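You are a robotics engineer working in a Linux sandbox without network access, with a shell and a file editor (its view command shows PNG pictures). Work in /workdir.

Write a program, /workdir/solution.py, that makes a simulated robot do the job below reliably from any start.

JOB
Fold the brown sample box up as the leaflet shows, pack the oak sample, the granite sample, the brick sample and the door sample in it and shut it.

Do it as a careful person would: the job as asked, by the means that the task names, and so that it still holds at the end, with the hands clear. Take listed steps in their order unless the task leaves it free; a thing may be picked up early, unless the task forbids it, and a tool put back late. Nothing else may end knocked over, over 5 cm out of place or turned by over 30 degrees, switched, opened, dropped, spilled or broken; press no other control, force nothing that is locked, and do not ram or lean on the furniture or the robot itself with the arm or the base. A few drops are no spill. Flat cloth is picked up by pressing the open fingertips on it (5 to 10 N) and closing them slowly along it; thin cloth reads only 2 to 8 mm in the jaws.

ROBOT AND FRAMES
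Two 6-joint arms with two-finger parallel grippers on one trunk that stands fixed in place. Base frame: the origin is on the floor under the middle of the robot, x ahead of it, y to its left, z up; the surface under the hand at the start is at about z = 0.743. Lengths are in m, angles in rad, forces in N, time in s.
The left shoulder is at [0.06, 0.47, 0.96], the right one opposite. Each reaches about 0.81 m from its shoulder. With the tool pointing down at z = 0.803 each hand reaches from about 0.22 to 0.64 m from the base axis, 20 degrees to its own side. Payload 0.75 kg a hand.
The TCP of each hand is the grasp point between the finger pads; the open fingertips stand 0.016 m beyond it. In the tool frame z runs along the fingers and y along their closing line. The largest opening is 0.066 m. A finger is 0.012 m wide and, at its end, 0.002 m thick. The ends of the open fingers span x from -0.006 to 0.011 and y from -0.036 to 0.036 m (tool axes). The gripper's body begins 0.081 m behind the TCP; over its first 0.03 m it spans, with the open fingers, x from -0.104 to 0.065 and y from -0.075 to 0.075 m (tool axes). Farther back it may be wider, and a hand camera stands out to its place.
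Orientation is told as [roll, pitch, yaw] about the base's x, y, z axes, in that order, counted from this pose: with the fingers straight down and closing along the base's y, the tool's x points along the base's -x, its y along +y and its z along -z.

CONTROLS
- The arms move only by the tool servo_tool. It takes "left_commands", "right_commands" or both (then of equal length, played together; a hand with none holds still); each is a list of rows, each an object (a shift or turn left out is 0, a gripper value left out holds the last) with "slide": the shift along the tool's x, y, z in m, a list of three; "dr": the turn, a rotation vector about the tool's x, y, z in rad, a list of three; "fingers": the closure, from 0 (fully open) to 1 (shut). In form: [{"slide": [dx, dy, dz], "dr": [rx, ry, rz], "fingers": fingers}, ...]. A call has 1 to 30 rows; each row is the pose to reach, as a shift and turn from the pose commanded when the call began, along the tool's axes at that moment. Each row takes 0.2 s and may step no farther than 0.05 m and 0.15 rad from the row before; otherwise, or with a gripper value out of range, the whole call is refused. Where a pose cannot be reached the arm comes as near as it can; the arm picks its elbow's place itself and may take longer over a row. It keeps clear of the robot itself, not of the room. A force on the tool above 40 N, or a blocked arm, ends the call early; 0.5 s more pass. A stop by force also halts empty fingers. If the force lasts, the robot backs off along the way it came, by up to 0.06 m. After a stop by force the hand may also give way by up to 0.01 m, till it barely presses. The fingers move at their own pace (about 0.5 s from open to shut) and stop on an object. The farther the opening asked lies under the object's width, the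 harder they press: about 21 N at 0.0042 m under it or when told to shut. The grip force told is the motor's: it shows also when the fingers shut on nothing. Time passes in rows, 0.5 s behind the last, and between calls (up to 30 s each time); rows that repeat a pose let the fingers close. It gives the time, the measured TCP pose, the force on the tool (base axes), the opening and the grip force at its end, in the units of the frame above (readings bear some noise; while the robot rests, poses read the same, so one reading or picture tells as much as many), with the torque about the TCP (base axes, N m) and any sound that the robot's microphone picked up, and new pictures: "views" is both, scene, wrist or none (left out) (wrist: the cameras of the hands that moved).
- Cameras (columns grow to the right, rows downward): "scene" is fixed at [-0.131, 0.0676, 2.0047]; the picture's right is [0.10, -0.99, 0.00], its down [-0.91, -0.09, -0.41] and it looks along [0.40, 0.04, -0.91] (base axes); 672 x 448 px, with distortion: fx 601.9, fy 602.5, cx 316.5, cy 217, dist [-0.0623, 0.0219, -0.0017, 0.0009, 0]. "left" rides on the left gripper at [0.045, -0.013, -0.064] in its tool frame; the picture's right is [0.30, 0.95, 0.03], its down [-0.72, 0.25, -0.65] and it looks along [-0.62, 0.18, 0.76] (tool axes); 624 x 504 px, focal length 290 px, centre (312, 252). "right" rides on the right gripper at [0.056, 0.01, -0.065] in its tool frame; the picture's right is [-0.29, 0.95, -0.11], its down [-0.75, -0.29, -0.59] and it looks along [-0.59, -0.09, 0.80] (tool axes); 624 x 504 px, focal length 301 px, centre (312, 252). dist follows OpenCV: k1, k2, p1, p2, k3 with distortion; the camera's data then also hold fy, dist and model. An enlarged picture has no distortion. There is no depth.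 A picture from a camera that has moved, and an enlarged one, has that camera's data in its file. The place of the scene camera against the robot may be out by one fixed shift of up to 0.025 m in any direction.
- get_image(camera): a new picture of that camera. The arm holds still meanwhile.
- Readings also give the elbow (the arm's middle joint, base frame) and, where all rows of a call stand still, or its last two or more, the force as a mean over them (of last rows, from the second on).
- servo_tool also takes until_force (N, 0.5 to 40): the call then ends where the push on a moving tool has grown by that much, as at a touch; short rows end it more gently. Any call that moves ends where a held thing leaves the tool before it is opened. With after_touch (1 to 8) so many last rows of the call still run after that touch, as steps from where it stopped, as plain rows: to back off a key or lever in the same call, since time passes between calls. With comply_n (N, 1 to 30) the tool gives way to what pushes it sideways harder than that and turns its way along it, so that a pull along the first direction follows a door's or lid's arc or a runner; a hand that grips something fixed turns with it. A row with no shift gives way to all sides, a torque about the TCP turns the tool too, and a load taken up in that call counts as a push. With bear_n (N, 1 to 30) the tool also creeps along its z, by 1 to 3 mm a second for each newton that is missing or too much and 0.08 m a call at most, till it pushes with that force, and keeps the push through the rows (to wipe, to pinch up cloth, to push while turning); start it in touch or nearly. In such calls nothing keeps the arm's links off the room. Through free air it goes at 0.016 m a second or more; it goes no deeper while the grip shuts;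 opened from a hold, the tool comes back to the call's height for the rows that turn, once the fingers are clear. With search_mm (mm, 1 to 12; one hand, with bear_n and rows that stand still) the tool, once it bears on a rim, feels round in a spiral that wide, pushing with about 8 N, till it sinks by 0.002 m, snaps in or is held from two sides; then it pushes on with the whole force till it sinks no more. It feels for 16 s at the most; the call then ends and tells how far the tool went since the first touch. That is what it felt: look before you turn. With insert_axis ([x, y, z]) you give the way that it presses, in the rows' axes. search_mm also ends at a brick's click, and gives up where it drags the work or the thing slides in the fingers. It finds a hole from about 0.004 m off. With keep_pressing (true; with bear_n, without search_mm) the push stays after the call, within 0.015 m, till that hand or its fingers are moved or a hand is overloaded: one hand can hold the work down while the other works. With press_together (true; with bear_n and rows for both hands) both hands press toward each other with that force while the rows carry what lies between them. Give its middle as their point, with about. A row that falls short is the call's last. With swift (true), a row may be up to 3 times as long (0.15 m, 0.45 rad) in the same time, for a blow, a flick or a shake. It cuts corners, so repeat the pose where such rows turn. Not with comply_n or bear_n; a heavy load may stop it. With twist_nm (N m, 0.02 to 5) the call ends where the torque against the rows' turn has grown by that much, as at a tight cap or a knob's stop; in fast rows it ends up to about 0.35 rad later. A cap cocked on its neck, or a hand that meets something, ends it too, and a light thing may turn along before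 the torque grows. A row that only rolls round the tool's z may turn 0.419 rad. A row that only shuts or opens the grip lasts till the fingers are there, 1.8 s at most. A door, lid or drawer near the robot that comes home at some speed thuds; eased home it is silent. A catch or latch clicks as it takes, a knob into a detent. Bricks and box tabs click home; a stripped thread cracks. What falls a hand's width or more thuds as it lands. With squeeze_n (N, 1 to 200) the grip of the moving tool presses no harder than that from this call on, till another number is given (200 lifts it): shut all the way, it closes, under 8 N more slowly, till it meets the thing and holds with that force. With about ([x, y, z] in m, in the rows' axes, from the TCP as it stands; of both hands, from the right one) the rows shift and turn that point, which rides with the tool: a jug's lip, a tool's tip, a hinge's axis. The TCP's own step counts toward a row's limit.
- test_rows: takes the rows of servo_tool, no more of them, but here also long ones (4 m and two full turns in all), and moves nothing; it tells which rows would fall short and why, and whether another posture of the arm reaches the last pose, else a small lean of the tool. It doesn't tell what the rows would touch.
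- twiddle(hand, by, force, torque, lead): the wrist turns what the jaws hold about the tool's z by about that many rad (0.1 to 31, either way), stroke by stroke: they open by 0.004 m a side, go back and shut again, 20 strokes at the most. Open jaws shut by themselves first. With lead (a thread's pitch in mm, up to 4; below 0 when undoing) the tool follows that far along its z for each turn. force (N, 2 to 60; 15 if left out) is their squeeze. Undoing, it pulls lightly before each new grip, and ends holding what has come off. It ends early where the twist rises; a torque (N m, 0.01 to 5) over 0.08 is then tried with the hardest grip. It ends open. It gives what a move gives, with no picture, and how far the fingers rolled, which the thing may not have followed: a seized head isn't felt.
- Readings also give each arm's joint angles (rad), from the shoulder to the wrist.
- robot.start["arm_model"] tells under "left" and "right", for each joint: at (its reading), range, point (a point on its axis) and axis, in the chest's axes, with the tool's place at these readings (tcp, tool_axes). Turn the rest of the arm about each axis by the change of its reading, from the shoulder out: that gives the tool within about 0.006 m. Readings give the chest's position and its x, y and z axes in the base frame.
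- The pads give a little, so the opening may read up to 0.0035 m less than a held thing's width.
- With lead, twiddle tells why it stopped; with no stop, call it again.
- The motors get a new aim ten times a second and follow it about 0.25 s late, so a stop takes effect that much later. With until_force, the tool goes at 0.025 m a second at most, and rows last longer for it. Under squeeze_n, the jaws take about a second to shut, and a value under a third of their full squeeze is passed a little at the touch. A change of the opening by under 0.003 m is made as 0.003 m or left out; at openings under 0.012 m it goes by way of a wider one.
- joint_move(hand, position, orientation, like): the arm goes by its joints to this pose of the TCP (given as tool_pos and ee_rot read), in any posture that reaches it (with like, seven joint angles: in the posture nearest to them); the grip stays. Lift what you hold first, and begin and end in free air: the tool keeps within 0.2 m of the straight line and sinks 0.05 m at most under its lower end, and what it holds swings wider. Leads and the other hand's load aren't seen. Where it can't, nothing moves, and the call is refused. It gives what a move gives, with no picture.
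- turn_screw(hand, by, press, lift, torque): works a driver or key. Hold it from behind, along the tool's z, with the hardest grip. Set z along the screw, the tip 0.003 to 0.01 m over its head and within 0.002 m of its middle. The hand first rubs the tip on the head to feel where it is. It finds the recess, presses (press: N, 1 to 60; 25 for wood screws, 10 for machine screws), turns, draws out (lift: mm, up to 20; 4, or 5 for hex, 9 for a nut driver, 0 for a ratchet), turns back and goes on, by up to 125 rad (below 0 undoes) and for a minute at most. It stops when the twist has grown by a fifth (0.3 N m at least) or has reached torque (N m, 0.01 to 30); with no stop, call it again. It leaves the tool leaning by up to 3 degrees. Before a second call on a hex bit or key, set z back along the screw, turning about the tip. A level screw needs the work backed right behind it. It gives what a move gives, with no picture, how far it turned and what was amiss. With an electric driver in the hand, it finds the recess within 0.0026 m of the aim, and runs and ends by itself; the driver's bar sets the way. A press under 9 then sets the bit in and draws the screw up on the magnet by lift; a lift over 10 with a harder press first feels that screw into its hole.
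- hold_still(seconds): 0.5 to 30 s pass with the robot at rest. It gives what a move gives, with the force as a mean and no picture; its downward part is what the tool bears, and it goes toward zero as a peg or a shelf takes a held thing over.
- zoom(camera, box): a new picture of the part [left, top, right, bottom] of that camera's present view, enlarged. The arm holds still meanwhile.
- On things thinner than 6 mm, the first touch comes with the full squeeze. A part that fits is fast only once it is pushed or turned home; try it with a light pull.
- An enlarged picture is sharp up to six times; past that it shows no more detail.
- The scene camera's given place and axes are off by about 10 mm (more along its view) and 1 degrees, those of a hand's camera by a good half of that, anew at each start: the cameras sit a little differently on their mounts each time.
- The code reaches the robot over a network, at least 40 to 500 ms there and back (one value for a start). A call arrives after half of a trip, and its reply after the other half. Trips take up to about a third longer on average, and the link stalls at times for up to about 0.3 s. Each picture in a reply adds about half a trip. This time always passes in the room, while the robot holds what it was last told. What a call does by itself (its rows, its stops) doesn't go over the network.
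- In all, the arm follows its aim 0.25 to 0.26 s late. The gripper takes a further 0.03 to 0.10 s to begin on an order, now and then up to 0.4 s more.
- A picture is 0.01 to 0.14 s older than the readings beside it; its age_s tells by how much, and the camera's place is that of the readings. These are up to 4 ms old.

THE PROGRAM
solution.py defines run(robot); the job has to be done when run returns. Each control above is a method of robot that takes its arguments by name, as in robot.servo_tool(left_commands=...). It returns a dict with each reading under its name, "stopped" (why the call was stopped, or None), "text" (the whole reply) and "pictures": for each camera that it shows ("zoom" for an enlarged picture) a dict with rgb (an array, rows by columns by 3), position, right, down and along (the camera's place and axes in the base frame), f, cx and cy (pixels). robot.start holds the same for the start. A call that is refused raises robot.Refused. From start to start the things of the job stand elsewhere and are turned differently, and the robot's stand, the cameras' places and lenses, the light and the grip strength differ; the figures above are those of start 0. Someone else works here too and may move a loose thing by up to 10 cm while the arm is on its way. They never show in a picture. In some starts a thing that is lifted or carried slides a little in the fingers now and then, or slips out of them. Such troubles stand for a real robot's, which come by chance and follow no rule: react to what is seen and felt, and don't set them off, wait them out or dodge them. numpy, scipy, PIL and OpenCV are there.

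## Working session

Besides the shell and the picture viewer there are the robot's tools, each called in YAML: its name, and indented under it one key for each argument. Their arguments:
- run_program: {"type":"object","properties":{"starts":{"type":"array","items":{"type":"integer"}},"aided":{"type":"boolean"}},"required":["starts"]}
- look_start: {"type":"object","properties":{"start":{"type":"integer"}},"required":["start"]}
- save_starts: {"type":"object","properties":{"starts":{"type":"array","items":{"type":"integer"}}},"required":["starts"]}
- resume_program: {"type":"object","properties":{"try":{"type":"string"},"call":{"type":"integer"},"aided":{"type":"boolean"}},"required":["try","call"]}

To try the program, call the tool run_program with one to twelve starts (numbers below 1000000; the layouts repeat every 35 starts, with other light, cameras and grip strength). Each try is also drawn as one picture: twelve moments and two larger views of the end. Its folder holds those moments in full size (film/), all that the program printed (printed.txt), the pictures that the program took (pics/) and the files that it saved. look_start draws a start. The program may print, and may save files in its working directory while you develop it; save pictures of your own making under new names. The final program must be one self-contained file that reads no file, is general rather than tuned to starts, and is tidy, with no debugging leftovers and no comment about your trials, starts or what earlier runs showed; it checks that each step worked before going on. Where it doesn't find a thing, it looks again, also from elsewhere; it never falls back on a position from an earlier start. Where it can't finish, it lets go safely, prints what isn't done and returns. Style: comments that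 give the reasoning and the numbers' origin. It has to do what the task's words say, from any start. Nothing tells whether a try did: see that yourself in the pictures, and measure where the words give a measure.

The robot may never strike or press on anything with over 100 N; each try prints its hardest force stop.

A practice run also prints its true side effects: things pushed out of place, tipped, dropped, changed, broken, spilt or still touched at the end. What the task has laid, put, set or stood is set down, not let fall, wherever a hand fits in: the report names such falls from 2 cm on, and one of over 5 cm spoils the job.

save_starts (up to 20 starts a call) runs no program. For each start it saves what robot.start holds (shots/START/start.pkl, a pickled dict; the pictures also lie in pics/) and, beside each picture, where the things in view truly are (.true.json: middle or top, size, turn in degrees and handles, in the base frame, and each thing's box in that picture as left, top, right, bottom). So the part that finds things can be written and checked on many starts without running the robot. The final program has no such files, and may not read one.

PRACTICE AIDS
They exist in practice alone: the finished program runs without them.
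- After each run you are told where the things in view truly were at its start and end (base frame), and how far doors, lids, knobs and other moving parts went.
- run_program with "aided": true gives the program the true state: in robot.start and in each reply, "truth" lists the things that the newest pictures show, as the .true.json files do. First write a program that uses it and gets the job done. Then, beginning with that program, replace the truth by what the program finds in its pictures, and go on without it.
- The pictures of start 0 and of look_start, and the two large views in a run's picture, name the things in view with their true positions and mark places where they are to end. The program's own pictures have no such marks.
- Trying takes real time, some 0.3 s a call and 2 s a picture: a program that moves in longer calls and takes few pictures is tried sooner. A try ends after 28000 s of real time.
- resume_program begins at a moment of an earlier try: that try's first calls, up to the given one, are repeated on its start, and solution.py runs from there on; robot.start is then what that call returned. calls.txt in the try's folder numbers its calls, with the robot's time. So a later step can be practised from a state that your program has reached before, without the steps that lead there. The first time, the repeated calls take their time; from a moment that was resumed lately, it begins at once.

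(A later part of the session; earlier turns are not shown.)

```bash
cd /workdir && ls && wc -l src/*.py && cat src/p1_geometry.py src/p2_arm.py
```

```text
build.py
dev
ed.py
last.sh
lg
ll
mont.py
pics
py
runs
sb
shots
solution.py
src
start0
tmp
  121 src/p1_geometry.py
  233 src/p2_arm.py
  118 src/p3_things.py
  196 src/p4_vision.py
  135 src/p5_finding.py
  128 src/p6_room.py
  270 src/p7_bench.py
  277 src/p8_folding.py
  339 src/p9_job.py
 1817 total
"""Fold the brown mailer box, pack the four samples in it and shut it.

The left hand does all the folding, in the leaflet's order, and packs; the right hand steadies the box and brings
over the samples that lie beyond the left one's reach.  Before each step the box is measured anew, by fitting a
hinged model of it to pictures of the hand camera, and is slid to where the arm has room for that step.  After
each step it is measured again, and the step is repeated if it has not worked.

Lengths are in mm and forces in N.  Joint angles are in rad, all other angles in degrees.  A pose is a 4 x 4
matrix; a hand's pose is that of the middle between its fingertips.
"""
import re
from collections import namedtuple
from contextlib import suppress
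from functools import partial
from itertools import product, repeat
from types import SimpleNamespace

import cv2
import numpy as np
from numpy.linalg import inv, norm
from scipy import ndimage
from scipy.optimize import least_squares
from scipy.spatial.distance import cdist
from scipy.spatial.transform import Rotation


class Setback(Exception):
    """A step went wrong in a way that a new look and a new try may put right."""


class GiveUp(Exception):
    """The job cannot go on."""


# ---------------------------------------------------------------------------------------------------- geometry

X, Y, Z = np.eye(3)


def sin(degrees):
    return np.sin(np.radians(degrees))


def cos(degrees):
    return np.cos(np.radians(degrees))


def heading(v):
    return np.degrees(np.arctan2(v[1], v[0]))


def unit(v):
    return v / np.maximum(norm(v, axis=-1, keepdims=True), 1e-12)


def polar(radius, angle, aside=0.0):
    """The 2D point at this radius and angle, set aside toward the smaller angles."""
    return np.array([radius * cos(angle) + aside * sin(angle), radius * sin(angle) - aside * cos(angle)])


def pose(axes, point):
    T = np.eye(4)
    T[:3, :3], T[:3, 3] = axes, point
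    return T


def shift(by):
    return pose(np.eye(3), by)


def raised(T, by):
    return shift(by * Z) @ T


def rotation(vector):
    return cv2.Rodrigues(np.array(vector, float))[0]


def turn(axis, angle, through=(0, 0, 0)):
    R = rotation(axis * np.radians(angle))
    return pose(R, through - R @ through)


def nudge(v):
    """The pose of a shift v[:3] and a rotation vector v[3:] (rad)."""
    return pose(rotation(v[3:6]), v[:3])


def lying(places, z):
    """Poses on a level surface from rows of (x, y, yaw)."""
    x, y, yaw = np.moveaxis(np.asarray(places, float), -1, 0)
    T = np.zeros(x.shape + (4, 4)) + np.eye(4)
    T[..., 0, 0], T[..., 0, 1], T[..., 1, 0], T[..., 1, 1] = cos(yaw), -sin(yaw), sin(yaw), cos(yaw)
    T[..., 0, 3], T[..., 1, 3], T[..., 2, 3] = x, y, z
    return T


def moved(T, points):
    """Points (n x 3) under a pose or a stack of poses, or one point under one pose."""
    points = np.asarray(points, float)
    if points.ndim == 1:
        return T[:3, :3] @ points + T[:3, 3]
    return points @ np.swapaxes(T[..., :3, :3], -1, -2) + T[..., None, :3, 3]


def grid(*axes):
    return np.stack(np.meshgrid(*axes, indexing="ij"), -1).reshape(-1, len(axes)).astype(float)


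def hand_pose(point, along=-Z, closing=Y):
    along = unit(np.asarray(along, float))
    closing = unit(np.asarray(closing) - along * np.dot(closing, along))
    return pose(np.column_stack([np.cross(closing, along), closing, along]), point)


def straight(A, B, step, swing):
    """Poses from just after A to B, at most step (mm) and swing (degrees) apart."""
    D = inv(A) @ B
    v = np.r_[D[:3, 3], Rotation.from_matrix(D[:3, :3]).as_rotvec()]
    n = int(max(norm(v[:3]) / step, np.degrees(norm(v[3:])) / swing)) + 1
    return [A @ nudge(v * k / n) for k in range(1, n + 1)]
# -------------------------------------------------------------------------------------------------------- arms

# Link lengths and joint ranges as robot.start["arm_model"] tells them.  The joints are counted here as waist,
# shoulder, elbow, forearm roll, wrist pitch and wrist roll, all zero with the forearm and the hand level.
SHOULDER = {"left": np.array([60, 469.8, 960]), "right": np.array([60, -470.2, 960])}
UPPER_ARM, FOREARM, HAND = np.array([59.55, 0, 300]), 300.0, 215.74
TIP_BEYOND_TCP, WIDEST = 16.0, 66.0
LOWEST = np.array([-3.054, -1.815, -1.536, -3.054, -1.832, -3.054])
HIGHEST = np.array([3.054, 1.221, 1.536, 3.054, 2.199, 3.054])
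HAND_LEVEL = np.array([[0, 0, 1.0], [0, 1, 0], [-1, 0, 0]])
HAND_DOWN = np.diag([-1.0, 1, -1])
# The hand's outline in its own frame: the open fingers, their rail, what stands out to either side, the wrist.
HAND_OUTLINE = np.concatenate([grid([0], (-36, 36), [0]), grid((-24, 24), (-50, 50), [-60]),
                               grid((-22, 22), (-75, 75), (-88, -127)), grid([65], (-25, 25), (-78, -127)),
                               grid([-104], (-22, 22), (-115, -150)), grid((-35, 35), (-35, 35), (-170, -245))])
# The same as balls, for the gap between the two arms.
BALL = 33.0
HAND_BALLS = np.concatenate([grid([0], [0], range(-245, -30, 30)), grid([0], (-50, -25, 25, 50), [-105]),
                             grid((25, 45), [0], [-100]), grid((-30, -55, -85), [0], [-132])])
# How the soft joints follow, from commands compared with readings: their stiffness (N m/rad), their droop under
# the arm's weight (rad/N m) and the lag that friction leaves (rad, the shoulder's growing with its load).
STIFFNESS = np.array([43, 265, 227, 78, 37, 10.4])
DROOP = np.array([0, 2.1, 2.5, 9, 3, 0]) / 1e3
FRICTION, FRICTION_BY_LOAD = np.array([2, 3.7, 7, 2.5, 3.7, 3]) / 1e3, np.array([0, 1.15, 0, 0, 0, 0]) / 1e3

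# One point of a hand's way: its pose, its opening (None: as it is), how hard it is to press down and, if it has
# lifted a large part of the box there, the box's corners.
Way = namedtuple("Way", "pose width press box", defaults=(None, 0.0, None))


def chain(side, q):
    """The hand's pose, and a point on each joint's axis and that axis."""
    waist = rotation(Z * q[0])
    upper = waist @ rotation(Y * q[1])
    fore = upper @ rotation(Y * q[2]) @ rotation(X * q[3])
    hand = fore @ rotation(Y * q[4]) @ rotation(X * q[5])
    shoulder = SHOULDER[side]
    elbow = shoulder + upper @ UPPER_ARM
    wrist = elbow + FOREARM * fore[:, 0]
    return (pose(hand @ HAND_LEVEL, wrist + HAND * hand[:, 0]),
            np.array([shoulder, shoulder, elbow, wrist, wrist, wrist]),
            np.array([Z, waist[:, 1], waist[:, 1], fore[:, 0], fore[:, 1], hand[:, 0]]))


def posture(side, T):
    """Joint angles for a pose or a stack of poses, elbow up.  Out of reach, the arm comes out stretched."""
    wrist = T[..., :3, 3] - HAND * T[..., :3, 2] - SHOULDER[side]
    upper, kink = norm(UPPER_ARM), np.arctan2(UPPER_ARM[0], UPPER_ARM[2])
    far = np.clip(norm(wrist, axis=-1), 50, upper + FOREARM - 1)
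    waist = np.arctan2(wrist[..., 1], wrist[..., 0])
    shoulder = (np.arctan2(norm(wrist[..., :2], axis=-1), wrist[..., 2]) - kink
                - np.arccos((upper ** 2 + far ** 2 - FOREARM ** 2) / (2 * upper * far)))
    elbow = np.pi / 2 + kink - np.arccos((upper ** 2 + FOREARM ** 2 - far ** 2) / (2 * upper * FOREARM))
    fore = Rotation.from_euler("ZY", np.stack([waist, shoulder + elbow], -1).reshape(-1, 2)).inv().as_matrix()
    M = fore.reshape(waist.shape + (3, 3)) @ T[..., :3, :3] @ HAND_LEVEL.T
    return np.stack([waist, shoulder, elbow, np.arctan2(M[..., 1, 0], -M[..., 2, 0]),
                     np.arccos(np.clip(M[..., 0, 0], -1, 1)), np.arctan2(M[..., 0, 1], M[..., 0, 2])], -1)


def loads(side, q):
    """Joint torques (N m) from the arm's own weight, and from one newton along x, y and z at the fingertips."""
    T, points, axes = chain(side, q)

    def per_newton(at, last_joint):
        return np.cross(axes, at - points) * (np.arange(6) <= last_joint)[:, None] / 1e3

    # Weights (N) and their places, estimated from the size of the links.
    weights = [(7.75, points[1] + 0.7 * (points[2] - points[1]), 1),
               (7.16, points[2] + 0.62 * (points[3] - points[2]), 2),
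               (1.13, points[3] + 47 * T[:3, 2], 4), (8.34, points[3] + 110 * T[:3, 2] - 12 * T[:3, 0], 5)]
    return sum(w * per_newton(at, joint) @ -Z for w, at, joint in weights), per_newton(T[:3, 3], 5)


def camera_pose(picture):
    axes = np.column_stack([picture["right"], picture["down"], picture["along"]])
    return pose(Rotation.from_matrix(axes).as_matrix(), 1e3 * np.array(picture["position"]))


class Arm:
    """One arm, moved in true poses: what the readings miss and what the soft joints lose is made up for."""

    # The error of the readings is told by each joint's offset (rad) and bend under load (rad/N m), and by the
    # camera's shift and turn on its mount.  These are their likely sizes, from the robot's description.
    ERROR_SIZE = np.r_[[0.03, 0.03, 0.03, 0.08, 0.05, 0.05], [0.003] * 6, [5.0] * 3, [0.01] * 3]

    def __init__(self, robot, side):
        self.robot, self.side, self.reply = robot, side, robot.start
        self.error = np.zeros(18)
        self.mount = inv(self.read()) @ camera_pose(robot.start["pictures"][side])
        self.clicks, self.squeeze = 0, 200
        self.card_colour = self.table_colour = None
        self.restart()

    def restart(self):
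        """Go on from where the arm is.  Rows count from the commanded pose, which can only be estimated."""
        self.q = posture(self.side, self.read())
        # Which way each joint last went, and what the readings have shown to be wanting in angle and in force.
        self.drift, self.trim, self.surplus = np.zeros(6), np.zeros(6), np.zeros(3)
        self.command, self.command_known = self.order(), False

    def reading(self, name):
        return np.array(self.reply[f"{self.side}_{name}"])

    def read(self):
        axes = Rotation.from_euler("xyz", self.reading("ee_rot")).as_matrix() @ HAND_DOWN
        return pose(axes, 1e3 * self.reading("tool_pos")) @ shift(TIP_BEYOND_TCP * Z)

    def opening(self):
        return 1e3 * float(self.reading("opening"))

    def true(self, q):
        return chain(self.side, q + self.error[:6] + self.error[6:12] * loads(self.side, q)[0])[0]

    def joints(self, T):
        q = posture(self.side, T) - self.error[:6]
        return np.clip(q - self.error[6:12] * loads(self.side, q)[0], LOWEST + 0.03, HIGHEST - 0.03)

    def at(self):
        return self.true(posture(self.side, self.read()))

    def aim(self):
        return self.true(self.q)

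    def camera(self, q):
        return self.true(q) @ self.mount @ nudge(self.error[12:])

    def friction(self):
        return FRICTION + FRICTION_BY_LOAD * abs(loads(self.side, self.q)[0])

    def order(self, press=0.0):
        """The pose of the TCP to command so that the joints come to rest at self.q and the hand presses down."""
        weight, lever = loads(self.side, self.q)
        give = lever @ (self.surplus * min(press / 10, 1) - press * Z) / STIFFNESS
        q = self.q - DROOP * weight + self.friction() * self.drift + self.trim + give
        return chain(self.side, q)[0] @ shift(-TIP_BEYOND_TCP * Z)

    def follow(self, ways, pace=25.0, planted=False, holding=False, **options):
        """Move through the ways, pace mm a row at most.  A planted hand stands still on the table, where
        an allowance for friction would only add to its force."""
        rows, last, here = [], self.command, self.aim()
        for way in ways:
            for T in straight(here, way.pose, pace, 5.5):
                q = self.joints(T)
                # Friction swings round within about 3 mrad; a trim holds only near where it was found.
                self.drift = np.zeros(6) if planted else np.clip(self.drift + (q - self.q) / 0.003, -1, 1)
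                self.trim *= 0 if planted else np.exp(-abs(q - self.q) / 0.1)
                self.q = q
                rows += [(C, way.width) for C in straight(last, self.order(way.press), pace + 4, 8)]
                last = rows[-1][0]
            here = way.pose
        self.play(rows, holding, **options)

    def play(self, rows, holding=False, **options):
        while rows:
            batch, back = [], inv(self.command)
            for C, width in rows[:30]:
                D = back @ C
                batch.append({"slide": (D[:3, 3] / 1e3).tolist(),
                              "dr": Rotation.from_matrix(D[:3, :3]).as_rotvec().tolist()})
                if width is not None:
                    batch[-1]["fingers"] = float(np.clip(1 - width / WIDEST, 0, 1))
            self.reply = self.robot.servo_tool(**{self.side + "_commands": batch}, squeeze_n=self.squeeze,
                                               **options)
            self.clicks += "".join(re.findall(r"heard:.*", self.reply["text"])).count("click")
            stopped = self.reply["stopped"]
            short = [float(m) for m in re.findall(r"short by ([\d.]+) m", self.reply["text"])]
            if stopped or max(short, default=0) > 0.004:
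                self.restart()
                if holding or "held thing left" not in str(stopped):
                    raise Setback(stopped or "a pose was out of reach")
                # Card that slides out of the fingers is part of several folds: go on from that row.
                rows = rows[min(int(re.search(r"row (\d+)", stopped)[1]), len(rows) - 1):]
                rows[:1] = [(C, rows[0][1]) for C in straight(self.command, rows[0][0], 30, 8)]
            else:
                self.command, rows = rows[len(batch) - 1][0], rows[30:]
                self.command_known &= not short

    def move(self, T, width=None, press=0.0, **options):
        self.follow([Way(T, width, press)], **options)

    def bear(self, ways, least, most, per_call=2, **options):
        """Follow the ways in short calls, and keep the pressing force within bounds.  Left alone it is up to
        10 N off; sideways, up to 5 N of the reading is the joints' friction."""
        for k in range(0, len(ways), per_call):
            self.follow(ways[k:k + per_call], **options)
            force = self.reading("ft_force")
            excess = force - np.clip(force, (-5, -5, least), (5, 5, most))
            self.surplus = np.clip(self.surplus + (0.5, 0.5, 0.8) * excess, -14, 14)

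    def keep_height(self, ways, press):
        """Follow the ways in short calls, pressing as hard as it takes to keep the fingertips down on them."""
        for k in range(0, len(ways), 4):
            self.follow([way._replace(press=press) for way in ways[k:k + 4]])
            press = np.clip(press + 1.2 * (self.at() - self.aim())[2, 3], 0, 25)  # The arm gives 1 mm to 1.2 N.

    def rise(self, by, **options):
        self.move(raised(self.aim(), by), **options)

    def let_go(self, width, back):
        """Open the fingers and draw them back along themselves."""
        self.follow([Way(self.aim(), width)] * 3 + [Way(self.aim() @ shift(-back * Z))], pace=12)

    def fingers(self, width):
        self.play([(self.command, width)] * 3)

    def settle(self, within=1.5, holding=False):
        """Take out what friction has left between the aim and the readings."""
        for _ in range(7):
            if norm(self.at()[:3, 3] - self.aim()[:3, 3]) < within:
                break
            lead = self.friction() * self.drift + self.trim + self.q - posture(self.side, self.read())
            self.drift = np.clip(lead / self.friction(), -1, 1)
            self.trim = np.clip(lead - self.friction() * self.drift, -0.02, 0.02)
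            self.play([(self.order(), None)] * 2, holding)

    def travel(self, T, height, width=None, holding=False):
        """Go up till the whole hand is above this height, across, and down to T."""
        A, B = (raised(P, max(0, height - moved(P, HAND_OUTLINE)[:, 2].min())) for P in (self.aim(), T))
        if not self.command_known:
            # A move by the joints names its pose outright, so the commanded pose is known from then on.
            self.move(A)
            self.reply = self.robot.joint_move(
                hand=self.side, position=(self.command[:3, 3] / 1e3).tolist(),
                orientation=Rotation.from_matrix(self.command[:3, :3] @ HAND_DOWN).as_euler("xyz").tolist())
            self.command_known = True
        # The hand turns as evenly moving joints would turn it, which keeps the wrist within its ranges.
        qa, qb = self.joints(A), self.joints(B)
        n = int(max(abs(qb - qa).sum() / 0.2, norm(B[:3, 3] - A[:3, 3]) / 24)) + 2
        across = [pose(self.true(q)[:3, :3], p)
                  for q, p in zip(np.linspace(qa, qb, n), np.linspace(A[:3, 3], B[:3, 3], n))]
        self.surplus = np.zeros(3)
        # After a fast move the arm needs two more rows to catch up.
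        self.follow([Way(A)] + [Way(P, width) for P in across[1:] + [T] * 3], holding=holding)
```

```bash
cd /workdir && cat src/p3_things.py src/p4_vision.py
```

```text
# ------------------------------------------------------------------------------------------------------ things

CARD = 3.0
# A crease keeps this share of the angle to which it was bent, if it is held there: it creeps for some 10 s.
KEEPS, CREEP_TIME = 0.6, 10
Panel = namedtuple("Panel", "parent crease width pieces")


def die_cut():
    """The blank as measured in enlarged pictures.  Its frame lies under the middle of the bottom, with y toward
    the lid and x toward the side that is farther from the robot.  A crease's frame has x across the panel and z
    out of its inner face; a panel is made of convex pieces, each given by the corners of both its faces."""
    panels = {}

    def add(name, parent, at, outward, width, *pieces):
        solids = [np.array([(x, y, z) for x, y in piece for z in (0, CARD)], float) for piece in pieces]
        panels[name] = Panel(parent, lying([*at, heading(outward)], CARD / 2), width, solids)

    def mirrored(half, m=-1):
        return [(m * x, y) for x, y in half]

    def whole(*half):
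        return list(half) + mirrored(half)

    tab = [(36, -196), (38, -199), (69, -199), (71, -196)]
    # The box lies on its bottom or on its back wall and lid, so both hinge on the crease between them.
    add("bottom", None, (0, 81.5), -Y, 163, whole((96.5, -81.5), (96.5, 81.5)))
    add("front wall", "bottom", (0, -81.5), -Y, 55, whole((96.5, -81.5), (98.3, -87), (98.3, -136.5)))
    add("wall top", "front wall", (0, -136.5), -Y, 7, whole((94, -136.5), (94, -143.5)))
    add("inner wall", "wall top", (0, -143.5), -Y, 52.5, whole((94, -143.5), (91, -196)), tab, mirrored(tab))
    add("back wall", None, (0, 81.5), Y, 55.1, whole((96.5, 81.5), (97, 136.6)))
    add("lid", "back wall", (0, 136.6), Y, 152, whole((92, 136.6), (92, 288.5)))
    add("tuck", "lid", (0, 288.5), Y, 45.9, whole((87.5, 288.5), (76, 334.4)))
    for side, m in (("far", 1), ("near", -1)):
        add(f"{side} side", "bottom", (m * 96.5, 0), m * X, 55.5,
            mirrored([(96.5, -78.3), (152, -78.3), (152, 78.3), (96.5, 78.3)], m))
        add(f"{side} front ear", f"{side} side", (m * 125, -78.3), -Y, 59.9,
            mirrored([(100, -78.3), (100, -138.2), (140, -138.2), (150, -118.2), (150, -78.3)], m))
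        add(f"{side} back ear", f"{side} side", (m * 125, 78.3), Y, 58.5,
            mirrored([(100, 78.3), (100, 136.8), (140, 136.8), (150, 116.8), (150, 78.3)], m))
        add(f"{side} wing", "lid", (m * 91.5, 228), m * X, 47.9,
            mirrored([(91.5, 142), (102, 143.6), (111.4, 149.9), (120.4, 160), (130.1, 174.5), (139.4, 192.8),
                      (139.4, 262.8), (91.5, 281.2)], m))
    return panels


PANELS = die_cut()
CREASES = list(PANELS)
# The leaflet on its stand, measured in the scene pictures: half its width, and how far its top edge lies behind
# and above its foot.
LEAFLET_HALF, LEAFLET_BACK, LEAFLET_UP = 205.0, 150.0, 255.0


class Thing:
    """Something on the table.  Its values are x, y and yaw, then whatever else its shape depends on."""

    def __init__(self, values, z):
        self.values, self.z = np.array(values, float), z

    @property
    def pose(self):
        return lying(self.values[:3], self.z)

    def changed(self, values):
        return type(self)(values, self.z)

    def corners(self):
        return moved(self.pose, np.concatenate(self.solids()))


class Box(Thing):
    """The box, with the angle of each crease; box[name] is that angle."""

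    def __getitem__(self, name):
        return self.values[3 + CREASES.index(name)]

    def __setitem__(self, name, angle):
        self.values[3 + CREASES.index(name)] = angle

    def folded(self, angles):
        other = self.changed(self.values)
        for name, angle in angles.items():
            other[name] = angle
        return other

    def frames(self):
        frames = {None: np.eye(4)}
        for (name, panel), angle in zip(PANELS.items(), self.values[3:]):
            frames[name] = frames[panel.parent] @ turn(panel.crease[:3, 1], -angle, panel.crease[:3, 3])
        return frames

    def crease(self, name):
        """The frame of a panel's crease, as it lies on the panel's parent."""
        return self.pose @ self.frames()[PANELS[name].parent] @ PANELS[name].crease

    def solids(self):
        return [moved(F, piece) for name, F in self.frames().items() if name for piece in PANELS[name].pieces]

    def part(self, name):
        """One panel as a thing by itself."""
        return SimpleNamespace(pose=self.pose, solids=lambda: [moved(self.frames()[name], PANELS[name].pieces[0])])


class Sample(Thing):
    """A sample, with its length, width and thickness."""

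    USUAL = (68.0, 45.0, 20.5)

    def solids(self):
        return [grid((-0.5, 0.5), (-0.5, 0.5), (0, 1)) * self.values[3:]]


class Leaflet(Thing):
    """The leaflet; its frame lies in the middle of its foot, with x pointing under it."""

    def solids(self):
        return [np.array([(x, y, z) for x, z in ((0, 0), (LEAFLET_BACK, LEAFLET_UP))
                          for y in (-LEAFLET_HALF, LEAFLET_HALF)])]
# ------------------------------------------------------------------------------------------------------ vision

# One open finger in the hand's frame, with some margin, as it shows in the hand cameras.
FINGER = np.array([(x, y, z) for half, thick, z in ((10, 5, 3), (29, 22, -60))
                   for x in (3 - half, 3 + half) for y in (-2.5, thick)], float)
# The robot's platform, from the pictures and from where the robot refuses to go: front edge, top and underside.
PLATFORM_FRONT, PLATFORM_TOP, PLATFORM_UNDER = 173.0, 837.0, 785.0


class View:
    """A picture and where it was taken.  `evidence` tells for each pixel whether it shows the thing sought (1),
    something else (-1) or nothing of use (0)."""

    def __init__(self, picture, eye):
        self.lens = {key: value for key, value in picture.items() if key != "rgb"}
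        self.eye = eye
        # The added 6 grey levels keep the colour of nearly black pixels from being noise.
        self.rgb = cv2.GaussianBlur(np.asarray(picture["rgb"], np.float32), (0, 0), 0.7) + 6
        self.clear = np.pad(np.ones(np.subtract(self.rgb.shape[:2], 4), np.float32), 2)
        self.evidence = np.zeros_like(self.clear)

    def pixels(self, points):
        P = (points - self.eye[:3, 3]) @ self.eye[:3, :3]
        x, y = (P[..., k] / np.maximum(P[..., 2], 3) for k in (0, 1))
        if self.lens.get("dist") is not None:
            k1, k2, p1, p2, k3 = self.lens["dist"]
            r = np.minimum(x * x + y * y, 2)
            gain = 1 + r * (k1 + r * (k2 + r * k3))
            x, y = x * gain + 2 * p1 * x * y + p2 * (r + 2 * x * x), y * gain + p1 * (r + 2 * y * y) + 2 * p2 * x * y
        f = self.lens["f"]
        return np.stack([self.lens["cx"] + f * x, self.lens["cy"] + self.lens.get("fy", f) * y], -1) - 0.5

    def value(self, image, points):
        """An image's values where the points show; its border stands for everything beyond it."""
        uv = np.clip(self.pixels(points) + 0.5, 0, np.array(image.shape[1::-1]) - 1).astype(int)
        return image[uv[..., 1], uv[..., 0]]

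    def hide(self, solid):
        cv2.fillConvexPoly(self.clear, cv2.convexHull(self.pixels(solid).astype(np.int32)), 0)

    def rays(self):
        """The direction in which each pixel looks, distortion aside."""
        rows, columns = np.indices(self.clear.shape) + 0.5
        return np.dstack([columns - self.lens["cx"], rows - self.lens["cy"],
                          np.full(rows.shape, self.lens["f"])]) @ self.eye[:3, :3].T

    def hide_platform(self):
        rays = self.rays()
        reach = (PLATFORM_TOP - self.eye[2, 3]) / np.minimum(rays[..., 2], -1e-3)
        self.clear[self.eye[0, 3] + reach * rays[..., 0] < PLATFORM_FRONT] = 0

    def warmth(self):
        return (self.rgb[..., 0] - self.rgb[..., 2]) / self.rgb.sum(-1)

    def colours_round(self, box):
        """The colours of the card and of the table: the warmest and the coldest that are common near the box."""
        around = moved(box.pose, grid(range(-180, 181, 10), range(-220, 341, 10), [CARD]))
        around = around[self.value(self.clear, around) > 0]
        if len(around) < 100:
            raise Setback("the box is out of sight")
        colours = self.value(self.rgb, around)[np.argsort(self.value(self.warmth(), around))]
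        return [np.median(colours[int(a * len(colours)):int(b * len(colours))], 0)
                for a, b in ((0.8, 0.9), (0.02, 0.1))]

    def seek_card(self, card):
        """Card is told by how much redder than blue it is.  In light and shade that stays within 0.03 of its
        usual value, while floor, paper and table lie 0.12 to 0.3 below it."""
        self.evidence = np.clip((self.warmth() - (card[0] - card[2]) / card.sum() + 0.08) / 0.05, -1, 1) * self.clear

    def seek_samples(self, table, z):
        """Against the table's colour, oak and brick are 0.9 or more redder and the door 0.3 greener, in logarithms of
        the channels' ratios.  The grey granite is told by its speckles, which are under 6 mm wide."""
        def disc(mm):
            size = 2 * int(mm * self.lens["f"] / (self.eye[2, 3] - z) / 2) + 1
            return cv2.getStructuringElement(cv2.MORPH_ELLIPSE, (size, size))

        tint, light = np.log(self.rgb / table), np.log(self.rgb.sum(-1) + 200)  # The 200 tame the grain in shadow.
        speckle = cv2.morphologyEx(light, cv2.MORPH_CLOSE, disc(6)) - cv2.morphologyEx(light, cv2.MORPH_OPEN, disc(6))
        unlike = np.maximum.reduce([tint @ (1, 0, -1) / 0.6, tint @ (-0.5, 1, -0.5) / 0.18, speckle / 0.11])
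        unlike = cv2.morphologyEx(unlike.astype(np.float32) * self.clear, cv2.MORPH_CLOSE, disc(12))
        self.evidence = np.clip(2.5 * (unlike - 1), -1, 1) * self.clear


class Outline:
    """Points on the outline that a thing shows to a camera, each bound to the edge on which it lies."""

    def __init__(self, view, thing, spacing):
        solids, eye = thing.solids(), moved(inv(thing.pose), view.eye[:3, 3])
        corners = np.concatenate(solids)
        # The thing is cast from the camera on the table, which works for corners behind the lens as well.
        cast = eye[:2] + (corners[:, :2] - eye[:2]) * (eye[2] / np.maximum(eye[2] - corners[:, 2:], 5))
        covered, first, found = np.zeros((1600, 1600), np.uint8), 0, []
        for solid in solids:
            hull = first + cv2.convexHull(cast[first:first + len(solid)].astype(np.float32), returnPoints=False)[:, 0]
            cv2.fillConvexPoly(covered, np.round(cast[hull] + 800).astype(np.int32), 1)
            for a, b in zip(hull, np.roll(hull, -1)):
                n = int(min(norm(corners[b] - corners[a]), norm(cast[b] - cast[a])) / spacing + 0.3)
                found += [(a, b, (k + 0.5) / n) for k in range(n)]
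            first += len(solid)
        a, b, share = np.array(found).T
        a, b, share = a.astype(int), b.astype(int), share[:, None]
        outward = unit(cast[b] - cast[a]) @ [[0, -1], [1, 0]]
        free = np.ones(len(a), bool)
        for gap in (1.8, 5):  # The slits between panels are narrower than 5 mm and do not count.
            x, y = np.clip(cast[a] + share * (cast[b] - cast[a]) + gap * outward + 800.5, 0, 1599).astype(int).T
            free &= covered[y, x] == 0
        self.a, self.b, self.share = a[free], b[free], share[free]
        self.outward = np.pad(outward[free], ((0, 0), (0, 1)))

    def points(self, thing):
        corners = np.concatenate(thing.solids())
        return corners[self.a] + self.share * (corners[self.b] - corners[self.a])


def match(views, thing, places, margin):
    """For each place, the length of outline that has the thing inside and none of it outside, at this margin,
    less the length of which that is not so."""
    total = np.zeros(len(places))
    for view in views:
        outline = Outline(view, thing, 1.5 * margin)
        points, step = outline.points(thing), margin * outline.outward
        for k in range(0, len(places), 2000):
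            T = lying(places[k:k + 2000], thing.z)
            inside, outside = (view.value(view.evidence, moved(T, points + d)) for d in (-step, step))
            total[k:k + 2000] += 1.5 * margin * np.minimum(inside, -outside).sum(1)
    return total


def search(views, thing, reach, swing, step, turn_step):
    """The thing at its best place within reach (mm) and swing (degrees) of its present one."""
    def both_ways(most, by):
        return by * np.arange(-round(most / by), round(most / by) + 1)

    places = thing.values[:3] + grid(both_ways(reach, step), both_ways(reach, step), both_ways(swing, turn_step))
    return thing.changed(np.r_[places[match(views, thing, places, step).argmax()], thing.values[3:]])


def edges_near(view, points, outward, reach):
    """Where the evidence falls off within reach (pixels) of each outline point: the pixel, the edge's normal, and
    whether the point is in sight and whether an edge was found."""
    at = view.pixels(points)
    along = unit(view.pixels(points + 0.1 * np.cross(Z, outward)) - at)
    normal = view.pixels(points + 0.1 * outward) - at
    normal = unit(normal - along * (normal * along).sum(1, keepdims=True))
    steps = np.arange(-reach - 3, reach + 3.1, 0.5)
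    line = at[:, None] + steps[:, None] * normal[:, None]
    profile, clear = (ndimage.map_coordinates(image, [line[..., 1], line[..., 0]], order=1)
                      for image in (view.evidence, view.clear))
    fall = np.minimum(profile[:, :-12], -profile[:, 12:])
    crosses = (profile[:, 6:-6] > 0) & (profile[:, 7:-5] <= 0)
    best = (fall * crosses * (1 - 0.5 * (steps[6:-6] / reach) ** 2)).argmax(1)
    each = np.arange(len(best))
    before, after = profile[each, best + 6], profile[each, best + 7]
    offset = steps[best + 6] + 0.5 * np.clip(before / np.maximum(before - after, 1e-6), 0, 1)
    in_sight = clear[:, len(steps) // 2 - 6:len(steps) // 2 + 7].min(1) > 0.5
    return at + offset[:, None] * normal, normal, in_sight, in_sight & ((fall * crosses)[each, best] > 0.25)


Fit = namedtuple("Fit", "thing eyes information points share")


def refine(views, thing, freedom, eye_freedom, reaches=(12, 8, 5, 3)):
    """Fit the thing's values and the cameras' poses to the edges in the pictures.  The freedoms tell how far
    each may well be off.  The result tells how many outline points, and which share of them, lie on an edge."""
    n, eyes = len(thing.values), [view.eye for view in views]
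    sigma = np.maximum(np.r_[freedom, np.tile(np.repeat(eye_freedom, 3), len(views))], 1e-6)
    x = np.zeros(len(sigma))
    for reach in reaches:
        now = thing.changed(thing.values + x[:n])
        varied = [now.changed(now.values + 0.01 * e) for e in np.eye(n)]
        slopes, misses, sighted = [], [], 0
        for k, view in enumerate(views):
            own = slice(n + 6 * k, n + 6 * k + 6)
            view.eye = eyes[k] @ nudge(x[own])
            outline = Outline(view, now, 4)
            points = moved(now.pose, outline.points(now))
            edge, normal, in_sight, found = edges_near(view, points, outline.outward @ now.pose[:3, :3].T, reach)
            at, slope = view.pixels(points), np.zeros((len(points), len(x)))
            for j, other in enumerate(varied):
                slope[:, j] = ((view.pixels(moved(other.pose, outline.points(other))) - at) * normal).sum(1) / 0.01
            for j, e in enumerate(np.eye(6)):
                view.eye = eyes[k] @ nudge(x[own] + 1e-4 * e)
                slope[:, own.start + j] = ((view.pixels(points) - at) * normal).sum(1) / 1e-4
            view.eye = eyes[k]
            slopes.append(slope[found])
            misses.append(((edge - at) * normal).sum(1)[found])
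            sighted += in_sight.sum()
        J, miss, step = np.concatenate(slopes), np.concatenate(misses), np.zeros(len(x))
        for scale in np.geomspace(reach, max(0.8, reach / 6), 6):  # Edges of other things lose their weight.
            weight = 1 / (1 + ((miss - J @ step) / scale) ** 2) ** 2
            information = J.T @ (J * weight[:, None]) + np.diag(sigma ** -2)
            step = np.linalg.solve(information, J.T @ (weight * miss) - x / sigma ** 2)
        x += step
    good = int((abs(miss - J @ step) < 1.5).sum())
    return Fit(thing.changed(thing.values + x[:n]), [eye @ nudge(v) for eye, v in zip(eyes, x[n:].reshape(-1, 6))],
               information, good, good / max(sighted, 1))
```

```bash
cd /workdir && cat src/p5_finding.py src/p6_room.py
```

```text
def hand_view(arm, picture):
    """The view of a hand camera, with its own fingers and the robot's platform left out."""
    q = posture(arm.side, camera_pose(picture) @ inv(arm.mount))
    view = View(picture, arm.camera(q))
    for side in (-1, 1):
        view.hide(moved(arm.true(q), (FINGER + arm.opening() / 2 * Y) * (1, side, 1)))
    view.hide_platform()
    return view


# A hand camera's view of the flat blank: the joint readings, the camera's pose in the blank's frame as the
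# picture alone tells it, and the matrix that weighs an error of that pose.
Sighting = namedtuple("Sighting", "arm q view eye weight")


def sighting_of(blank, arm, view):
    """Readings may be 6 degrees off, which is some 50 mm on the table, so the blank is first searched for."""
    view.seek_card(view.colours_round(blank)[0])
    near = search([view], search([view], blank, 80, 12, 8, 3), 12, 4, 3, 1)
    fit = refine([view], near, 0 * near.values, (30, 0.1), reaches=(24, 16, 12, 8, 5, 3))
    if fit.points < 60 or fit.share < 0.7:
        return None
    # However well the picture fits, the arm's model is good to about 0.5 mm and 0.002 rad only.
    doubt = inv(fit.information[-6:, -6:]) + np.diag(np.repeat((0.5, 0.002), 3)) ** 2
    q = posture(arm.side, camera_pose(view.lens) @ inv(arm.mount))
    return Sighting(arm, q, view, inv(fit.thing.pose) @ fit.eyes[0], np.linalg.cholesky(inv(doubt)).T)


def calibrate(arms, sightings, touches, blank):
    """Set the arms' errors so that all sightings agree on one place of the blank, and return it at that place.
    Touches are joint readings of the first arm with its fingertips on the blank."""
    def misfit(x):
        for arm, error in zip(arms, x[4:].reshape(len(arms), -1)):
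            arm.error = error
        off = [inv(lying(x[:3], x[3]) @ s.eye) @ s.arm.camera(s.q) for s in sightings]
        seen = [s.weight @ np.r_[E[:3, 3], cv2.Rodrigues(E[:3, :3])[0][:, 0]] for s, E in zip(sightings, off)]
        felt = [(arms[0].true(q)[2, 3] - x[3] - CARD) / 0.3 for q in touches]
        return np.concatenate(seen + [felt, x[4:] / size[4:]])

    size = np.r_[20, 20, 2, 20, np.tile(Arm.ERROR_SIZE, len(arms))]
    x = np.concatenate([blank.values[:3], [blank.z]] + [arm.error for arm in arms])
    x = least_squares(misfit, x, x_scale=size, loss="soft_l1", f_scale=3, max_nfev=8).x
    if abs(misfit(x)).max() > 15:  # Sightings of a blank that lies still agree to some 5 times their doubt.
        raise Setback("the box was moved during the calibration")
    return Box(np.r_[x[:3], blank.values[3:]], x[3])


def contrast(view, part):
    """The length of a panel's outline that shows as a change of shade, less some for that which does not."""
    outline = Outline(view, part, 3)
    sides = [moved(part.pose, outline.points(part) + d * outline.outward) for d in (-1.5, 1.5)]
    change = norm(np.log(view.value(view.rgb, sides[0]) / view.value(view.rgb, sides[1])), axis=1)
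    return 3 * (np.minimum(change / 0.25, 1) - 0.45) @ view.value(view.clear, sides[1])


def measure(views, box, unsure, reach, swing):
    """Fit the box to the views.  One unsure crease may be at any angle; several are near their given ones."""
    def agreement(other, name):
        return (match(views, other, other.values[None, :3], 2.5)[0]
                + sum(contrast(view, other.part(name)) for view in views))

    def fitted(other, reaches):
        # Any folded crease may have given a little, but a new angle is taken only if it shows to 1 degree.
        fit = refine(views, other, np.r_[5, 5, 2, 6 * (other.values[3:] > 3)], (1, 0.003), reaches)
        unclear = np.diag(inv(fit.information))[3:len(other.values)] > 1
        fit.thing.values[3:][unclear] = other.values[3:][unclear]
        return fit

    box = search(views, box, reach, swing, 7 + reach / 40, 2 + swing / 30)
    for near in (len(unsure) > 1, True):
        box = fitted(search(views, box, 15, 4, 2.5, 0.8), (20, 10, 4)).thing
        for name in unsure:
            angles = np.maximum(box[name] + np.arange(-8, 8.1), 0) if near else np.arange(0, 130, 3)
            box = max((box.folded({name: angle}) for angle in angles), key=lambda other: agreement(other, name))
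    return fitted(box, (4, 3))


def in_place(view, box):
    """The share of the box's outline in sight that is within 7 mm of where it should be."""
    outline = Outline(view, box, 4)
    inside, outside = (view.value(view.evidence, moved(box.pose, outline.points(box) + d * outline.outward))
                       for d in (-7, 7))
    return (np.sum((inside > 0) & (outside < 0)) + 5) / (np.count_nonzero(inside * outside) + 5)


def find_leaflet(views, colours, blank):
    """The leaflet is where its white margins, its four dark brown drawings and the table before it agree best
    with the pictures.  Its points are given as (up the sheet, to the left)."""
    white = np.r_[grid([7], range(-195, 196, 30)), grid(range(30, 291, 37), (-199, 199)),
                  grid((20, 50, 85, 182), (-180, -60, 92))]
    brown = np.concatenate([at + grid((-12, 12), (-20, 20)) for at in ((58, 148), (52, 24), (50, -124), (215, 148))])
    sheet = np.r_[white, brown] @ [unit(np.array([LEAFLET_BACK, 0, LEAFLET_UP])), Y]
    points = np.r_[sheet, grid([-9], range(-195, 196, 30), [0])]
    pattern = np.where(np.arange(len(points)) < len(white), 1.0, -1.0)
    # Paper is redder than the table and bluer than the card: 1.5 and 3 times as bright as the card in these.
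    whiteness = [np.clip(np.log((view.rgb / card / (1, 1, 1.8)).min(-1)) / 0.3, -1, 1) * view.clear
                 for view, (card, _) in zip(views, colours)]

    def agreement(places):
        at = moved(lying(places, blank.z), points)
        return sum(view.value(image, at) @ (pattern - pattern.mean()) for view, image in zip(views, whiteness))

    places = grid(range(380, 850, 15), range(-100, 600, 15), range(-45, 46, 5))
    for step in (6, 2, 0):
        score = np.concatenate([agreement(part) for part in np.array_split(places, 10)])
        places = places[score.argmax()] + step * grid(range(-3, 4), range(-3, 4), np.arange(-3, 4) / 3)
    return Leaflet(places[0], blank.z), score.max() / len(points)


def fit_sample(views, at, z):
    """Fit a sample that lies within about 15 mm of a point."""
    tries = [search(views, Sample([*at, yaw, *Sample.USUAL], z), 16, 0, 4, 1) for yaw in range(0, 180, 15)]
    best = max(tries, key=lambda sample: match(views, sample, sample.values[None, :3], 4)[0])
    return refine(views, best, (8, 8, 8, 6, 4, 0.3), (1.5, 0.002), reaches=(10, 6, 4))


def is_sample(fit):
    """The samples' sizes differ by up to a fifth from the usual ones."""
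    return fit.points >= 25 and fit.share > 0.55 and abs(fit.thing.values[3:5] / Sample.USUAL[:2] - 1).max() < 0.22


def sample_spots(views, z, xs, ys):
    """Points of the grid xs by ys where something of a sample's size has table all round it, the best first."""
    spots = grid(xs, ys, [z + 10])[:, None]
    inside, ring = (np.array([(*polar(radius, a), 0) for a in range(0, 360, 30)]) for radius in (15, 58))
    score, seen = 0, 0.5
    for view in views:
        score += np.minimum(view.value(view.evidence, spots + inside).mean(1),
                            0.3 - view.value(view.evidence, spots + ring).mean(1))
        seen += view.value(view.clear, spots + inside).mean(1)
    score, found = score / seen, []
    while score.max() > 0.45 and len(found) < 8:
        found.append((spots[score.argmax(), 0, :2], score.max()))
        score[norm(spots[:, 0, :2] - found[-1][0], axis=1) < 45] = 0
    return found
# ---------------------------------------------------------------------------------------------------- planning

# Joint ranges to plan in: short of the stops, of a stretched elbow and of a straight wrist, which flips.
EASY_LOW, EASY_HIGH = np.array([-2.9, -1.7, -1.05, -2.4, 0.2, -2.9]), np.array([2.9, 1.15, 1.47, 2.4, 2.1, 2.9])
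# A step can be done with the hand leaning along the crease, and with either finger outermost.
Style = namedtuple("Style", "lean flip")


def across(crease, style, point, direction, offset=0.0, along=0.0):
    """The pose of a hand that closes across a crease.  Seen along the crease, the hand stands in this direction
    from its fingertips, and the point lies offset from the middle between them, toward the smaller angles."""
    back, out = np.array([cos(direction), 0, sin(direction)]), np.array([sin(direction), 0, -cos(direction)])
    return crease @ hand_pose(np.array([point[0], along, point[1]]) - offset * out,
                              -back * cos(style.lean) - Y * sin(style.lean), style.flip * out)


def sweep(make, keys, n=8):
    """Ways made from rows of values, with n even steps from each row to the next."""
    rows = [keys[0]] + [row for a, b in zip(keys, keys[1:]) for row in np.linspace(a, b, n + 1)[1:]]
    return [make(*row) for row in rows]


def forearm(arm, poses):
    """For each hand pose, where the elbow is and which way the forearm runs from it."""
    elbow = SHOULDER[arm.side] + Rotation.from_euler("ZY", posture(arm.side, poses)[:, :2]).apply(UPPER_ARM)
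    return elbow[:, None], unit(poses[:, :3, 3] - HAND * poses[:, :3, 2] - elbow)[:, None]


def forearm_gap(arm, poses, points):
    """For each hand pose, how far its set of points is from the forearm, which is some 70 mm thick."""
    elbow, along = forearm(arm, poses)
    points = points - elbow
    return norm(points - along * np.clip((points * along).sum(-1, keepdims=True), 0, FOREARM), axis=-1).min(-1) - 35


def balls(arm, poses):
    """For each hand pose, the middles of balls that make up the hand and the forearm."""
    elbow, along = forearm(arm, poses)
    return np.concatenate([moved(poses, HAND_BALLS), elbow + along * np.arange(100, FOREARM, 35)[:, None]], 1)


class Room:
    """What the hands and the box have to keep clear of, and how far the table is known to reach."""

    def __init__(self, blank):
        # The blank's rim may stand out a little over the table's edge.
        self.z, self.samples, self.ground = blank.z, [], 0.9 * blank.corners()[:, :2] + 0.1 * blank.values[:2]
        self.bears(self.ground)
        # Till it is found, the leaflet is taken to stand right behind the blank.
        self.leaflet = Leaflet([*moved(blank.pose, 165 * X)[:2], blank.values[2]], blank.z)

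    def bears(self, points):
        """The table is convex, so it reaches at least round all that has been seen to stand on it."""
        self.ground = cv2.convexHull(np.r_[self.ground, points[:, :2]].astype(np.float32))[:, 0].astype(float)

    def footing(self, points):
        """How far points are within the known table."""
        inward = unit(np.roll(self.ground, -1, 0) - self.ground) @ [[0, 1], [-1, 0]]
        return (points[..., :2] @ inward.T - (self.ground * inward).sum(1)).min(-1)

    def gap(self, points):
        """How far points are, at least, from the platform, the arms' feet, the leaflet and the samples."""
        x, y, z = np.moveaxis(points, -1, 0)
        gaps = [np.maximum(x - PLATFORM_FRONT, np.maximum(z - PLATFORM_TOP, PLATFORM_UNDER - z)),
                np.maximum(np.hypot(x - SHOULDER["left"][0], abs(y) - SHOULDER["left"][1]) - 120, abs(z - 910) - 90)]
        x, y, z = np.moveaxis(moved(inv(self.leaflet.pose), points), -1, 0)
        before = (z * LEAFLET_BACK - x * LEAFLET_UP) / np.hypot(LEAFLET_BACK, LEAFLET_UP)
        gaps.append(np.maximum(before, np.maximum(abs(y) - LEAFLET_HALF, z - LEAFLET_UP)))
        for sample in self.samples:
            gaps.append((abs(moved(inv(sample.pose), points)) - sample.values[3:] * (0.5, 0.5, 1)).max(-1))
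        return np.minimum.reduce(gaps)

    def leeway(self, arm, poses):
        """By how much a row of hand poses, or each of a stack of such rows, could be off before the hand comes
        within 10 mm of something or a joint leaves its easy range.  A radian counts as 150 mm."""
        q = posture(arm.side, poses) - arm.error[:6]
        swing = abs(np.diff(q, axis=-2)).max((-1, -2), initial=0)
        joints = np.minimum(np.minimum(q - EASY_LOW, EASY_HIGH - q).min((-1, -2)), 1.8 - swing)
        points = moved(poses, HAND_OUTLINE)
        on_table = points[..., 2:, 2].min((-1, -2)) < self.z + 2
        return np.minimum(150 * joints, self.gap(points).min((-1, -2)) - 10) - 100 * on_table

    def standing(self, places, points):
        """The like for points of the box, in its own frame, with the box at these places."""
        bottom, points = (moved(lying(places, self.z), p) for p in (PANELS["bottom"].pieces[0], points))
        return np.minimum(self.gap(points).min(-1) - 8, self.footing(bottom).min(-1) + 10)

    def choose(self, arm, box, plan, leans, can_turn, other_leeway):
        """The place of the box and the style that leave a step the most leeway, and that leeway.  Beyond 15 mm
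        more is no better; then it counts not to lean the hand and not to move the box, or not far.  Further needs
        are told by other_leeway(box's pose, hand's poses), which is asked only where it can matter."""
        def worth(leeway):
            return min(3 * leeway, leeway, 15)

        def rim(corners):
            return moved(local, np.linspace(corners[:-2:2], corners[2::2], 3, endpoint=False).reshape(-1, 3))

        def some(ways):
            return [ways[k] for k in sorted(set(np.linspace(0, len(ways) - 1, 13).round().astype(int)))]

        here, local, shape = box.values[:3], inv(box.pose), box.corners()
        lifted = {k: rim(way.box) for k, way in enumerate(some(plan(box, Style(0, 1)))) if way.box is not None}
        yaws = range(-48, 49, 8) if can_turn else here[2:]
        places = np.r_[[here], grid(range(290, 531, 15), range(100, 521, 20), yaws)]
        room = np.minimum.reduce([self.standing(places, points) for points in [rim(shape), *lifted.values()]])
        for share in (0.25, 0.5, 0.75):  # The way there may be as tight as the present place.
            passing = self.standing(here + share * (places - here), rim(shape))
            room -= 100 * (passing < min(passing[0], 0) - 1)
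        keep = (room > -8) | (np.arange(len(room)) == 0)
        places, room, options = places[keep], room[keep], []
        boxes = lying(places, self.z)
        effort = np.r_[0, 9 + 0.02 * norm((places - here)[1:] * (1, 1, 5), axis=1)]
        for style in map(Style._make, product(leans, (1, -1))):
            ways = some(plan(box, style))
            poses = boxes[:, None] @ local @ np.array([way.pose for way in ways])
            pressing = moved(poses[:, [way.press > 0 for way in ways]], HAND_OUTLINE[:2])
            leeways = np.minimum.reduce(
                [room, self.leeway(arm, poses), self.footing(pressing).min((-1, -2), initial=99)]
                + [forearm_gap(arm, poses[:, k], moved(boxes, points)) for k, points in lifted.items()])
            options += zip(leeways, effort + 0.35 * abs(style.lean), places, poses, repeat(style))
        best, most = None, -np.inf
        for leeway, cost, place, poses, style in sorted(options, key=lambda option: option[1] - worth(option[0])):
            if worth(leeway) - cost <= most or best and leeway < -20:
                break
            leeway = min(leeway, other_leeway(lying(place, self.z), poses))
            if worth(leeway) - cost > most:
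                best, most = (place, style, leeway), worth(leeway) - cost
        return best
```

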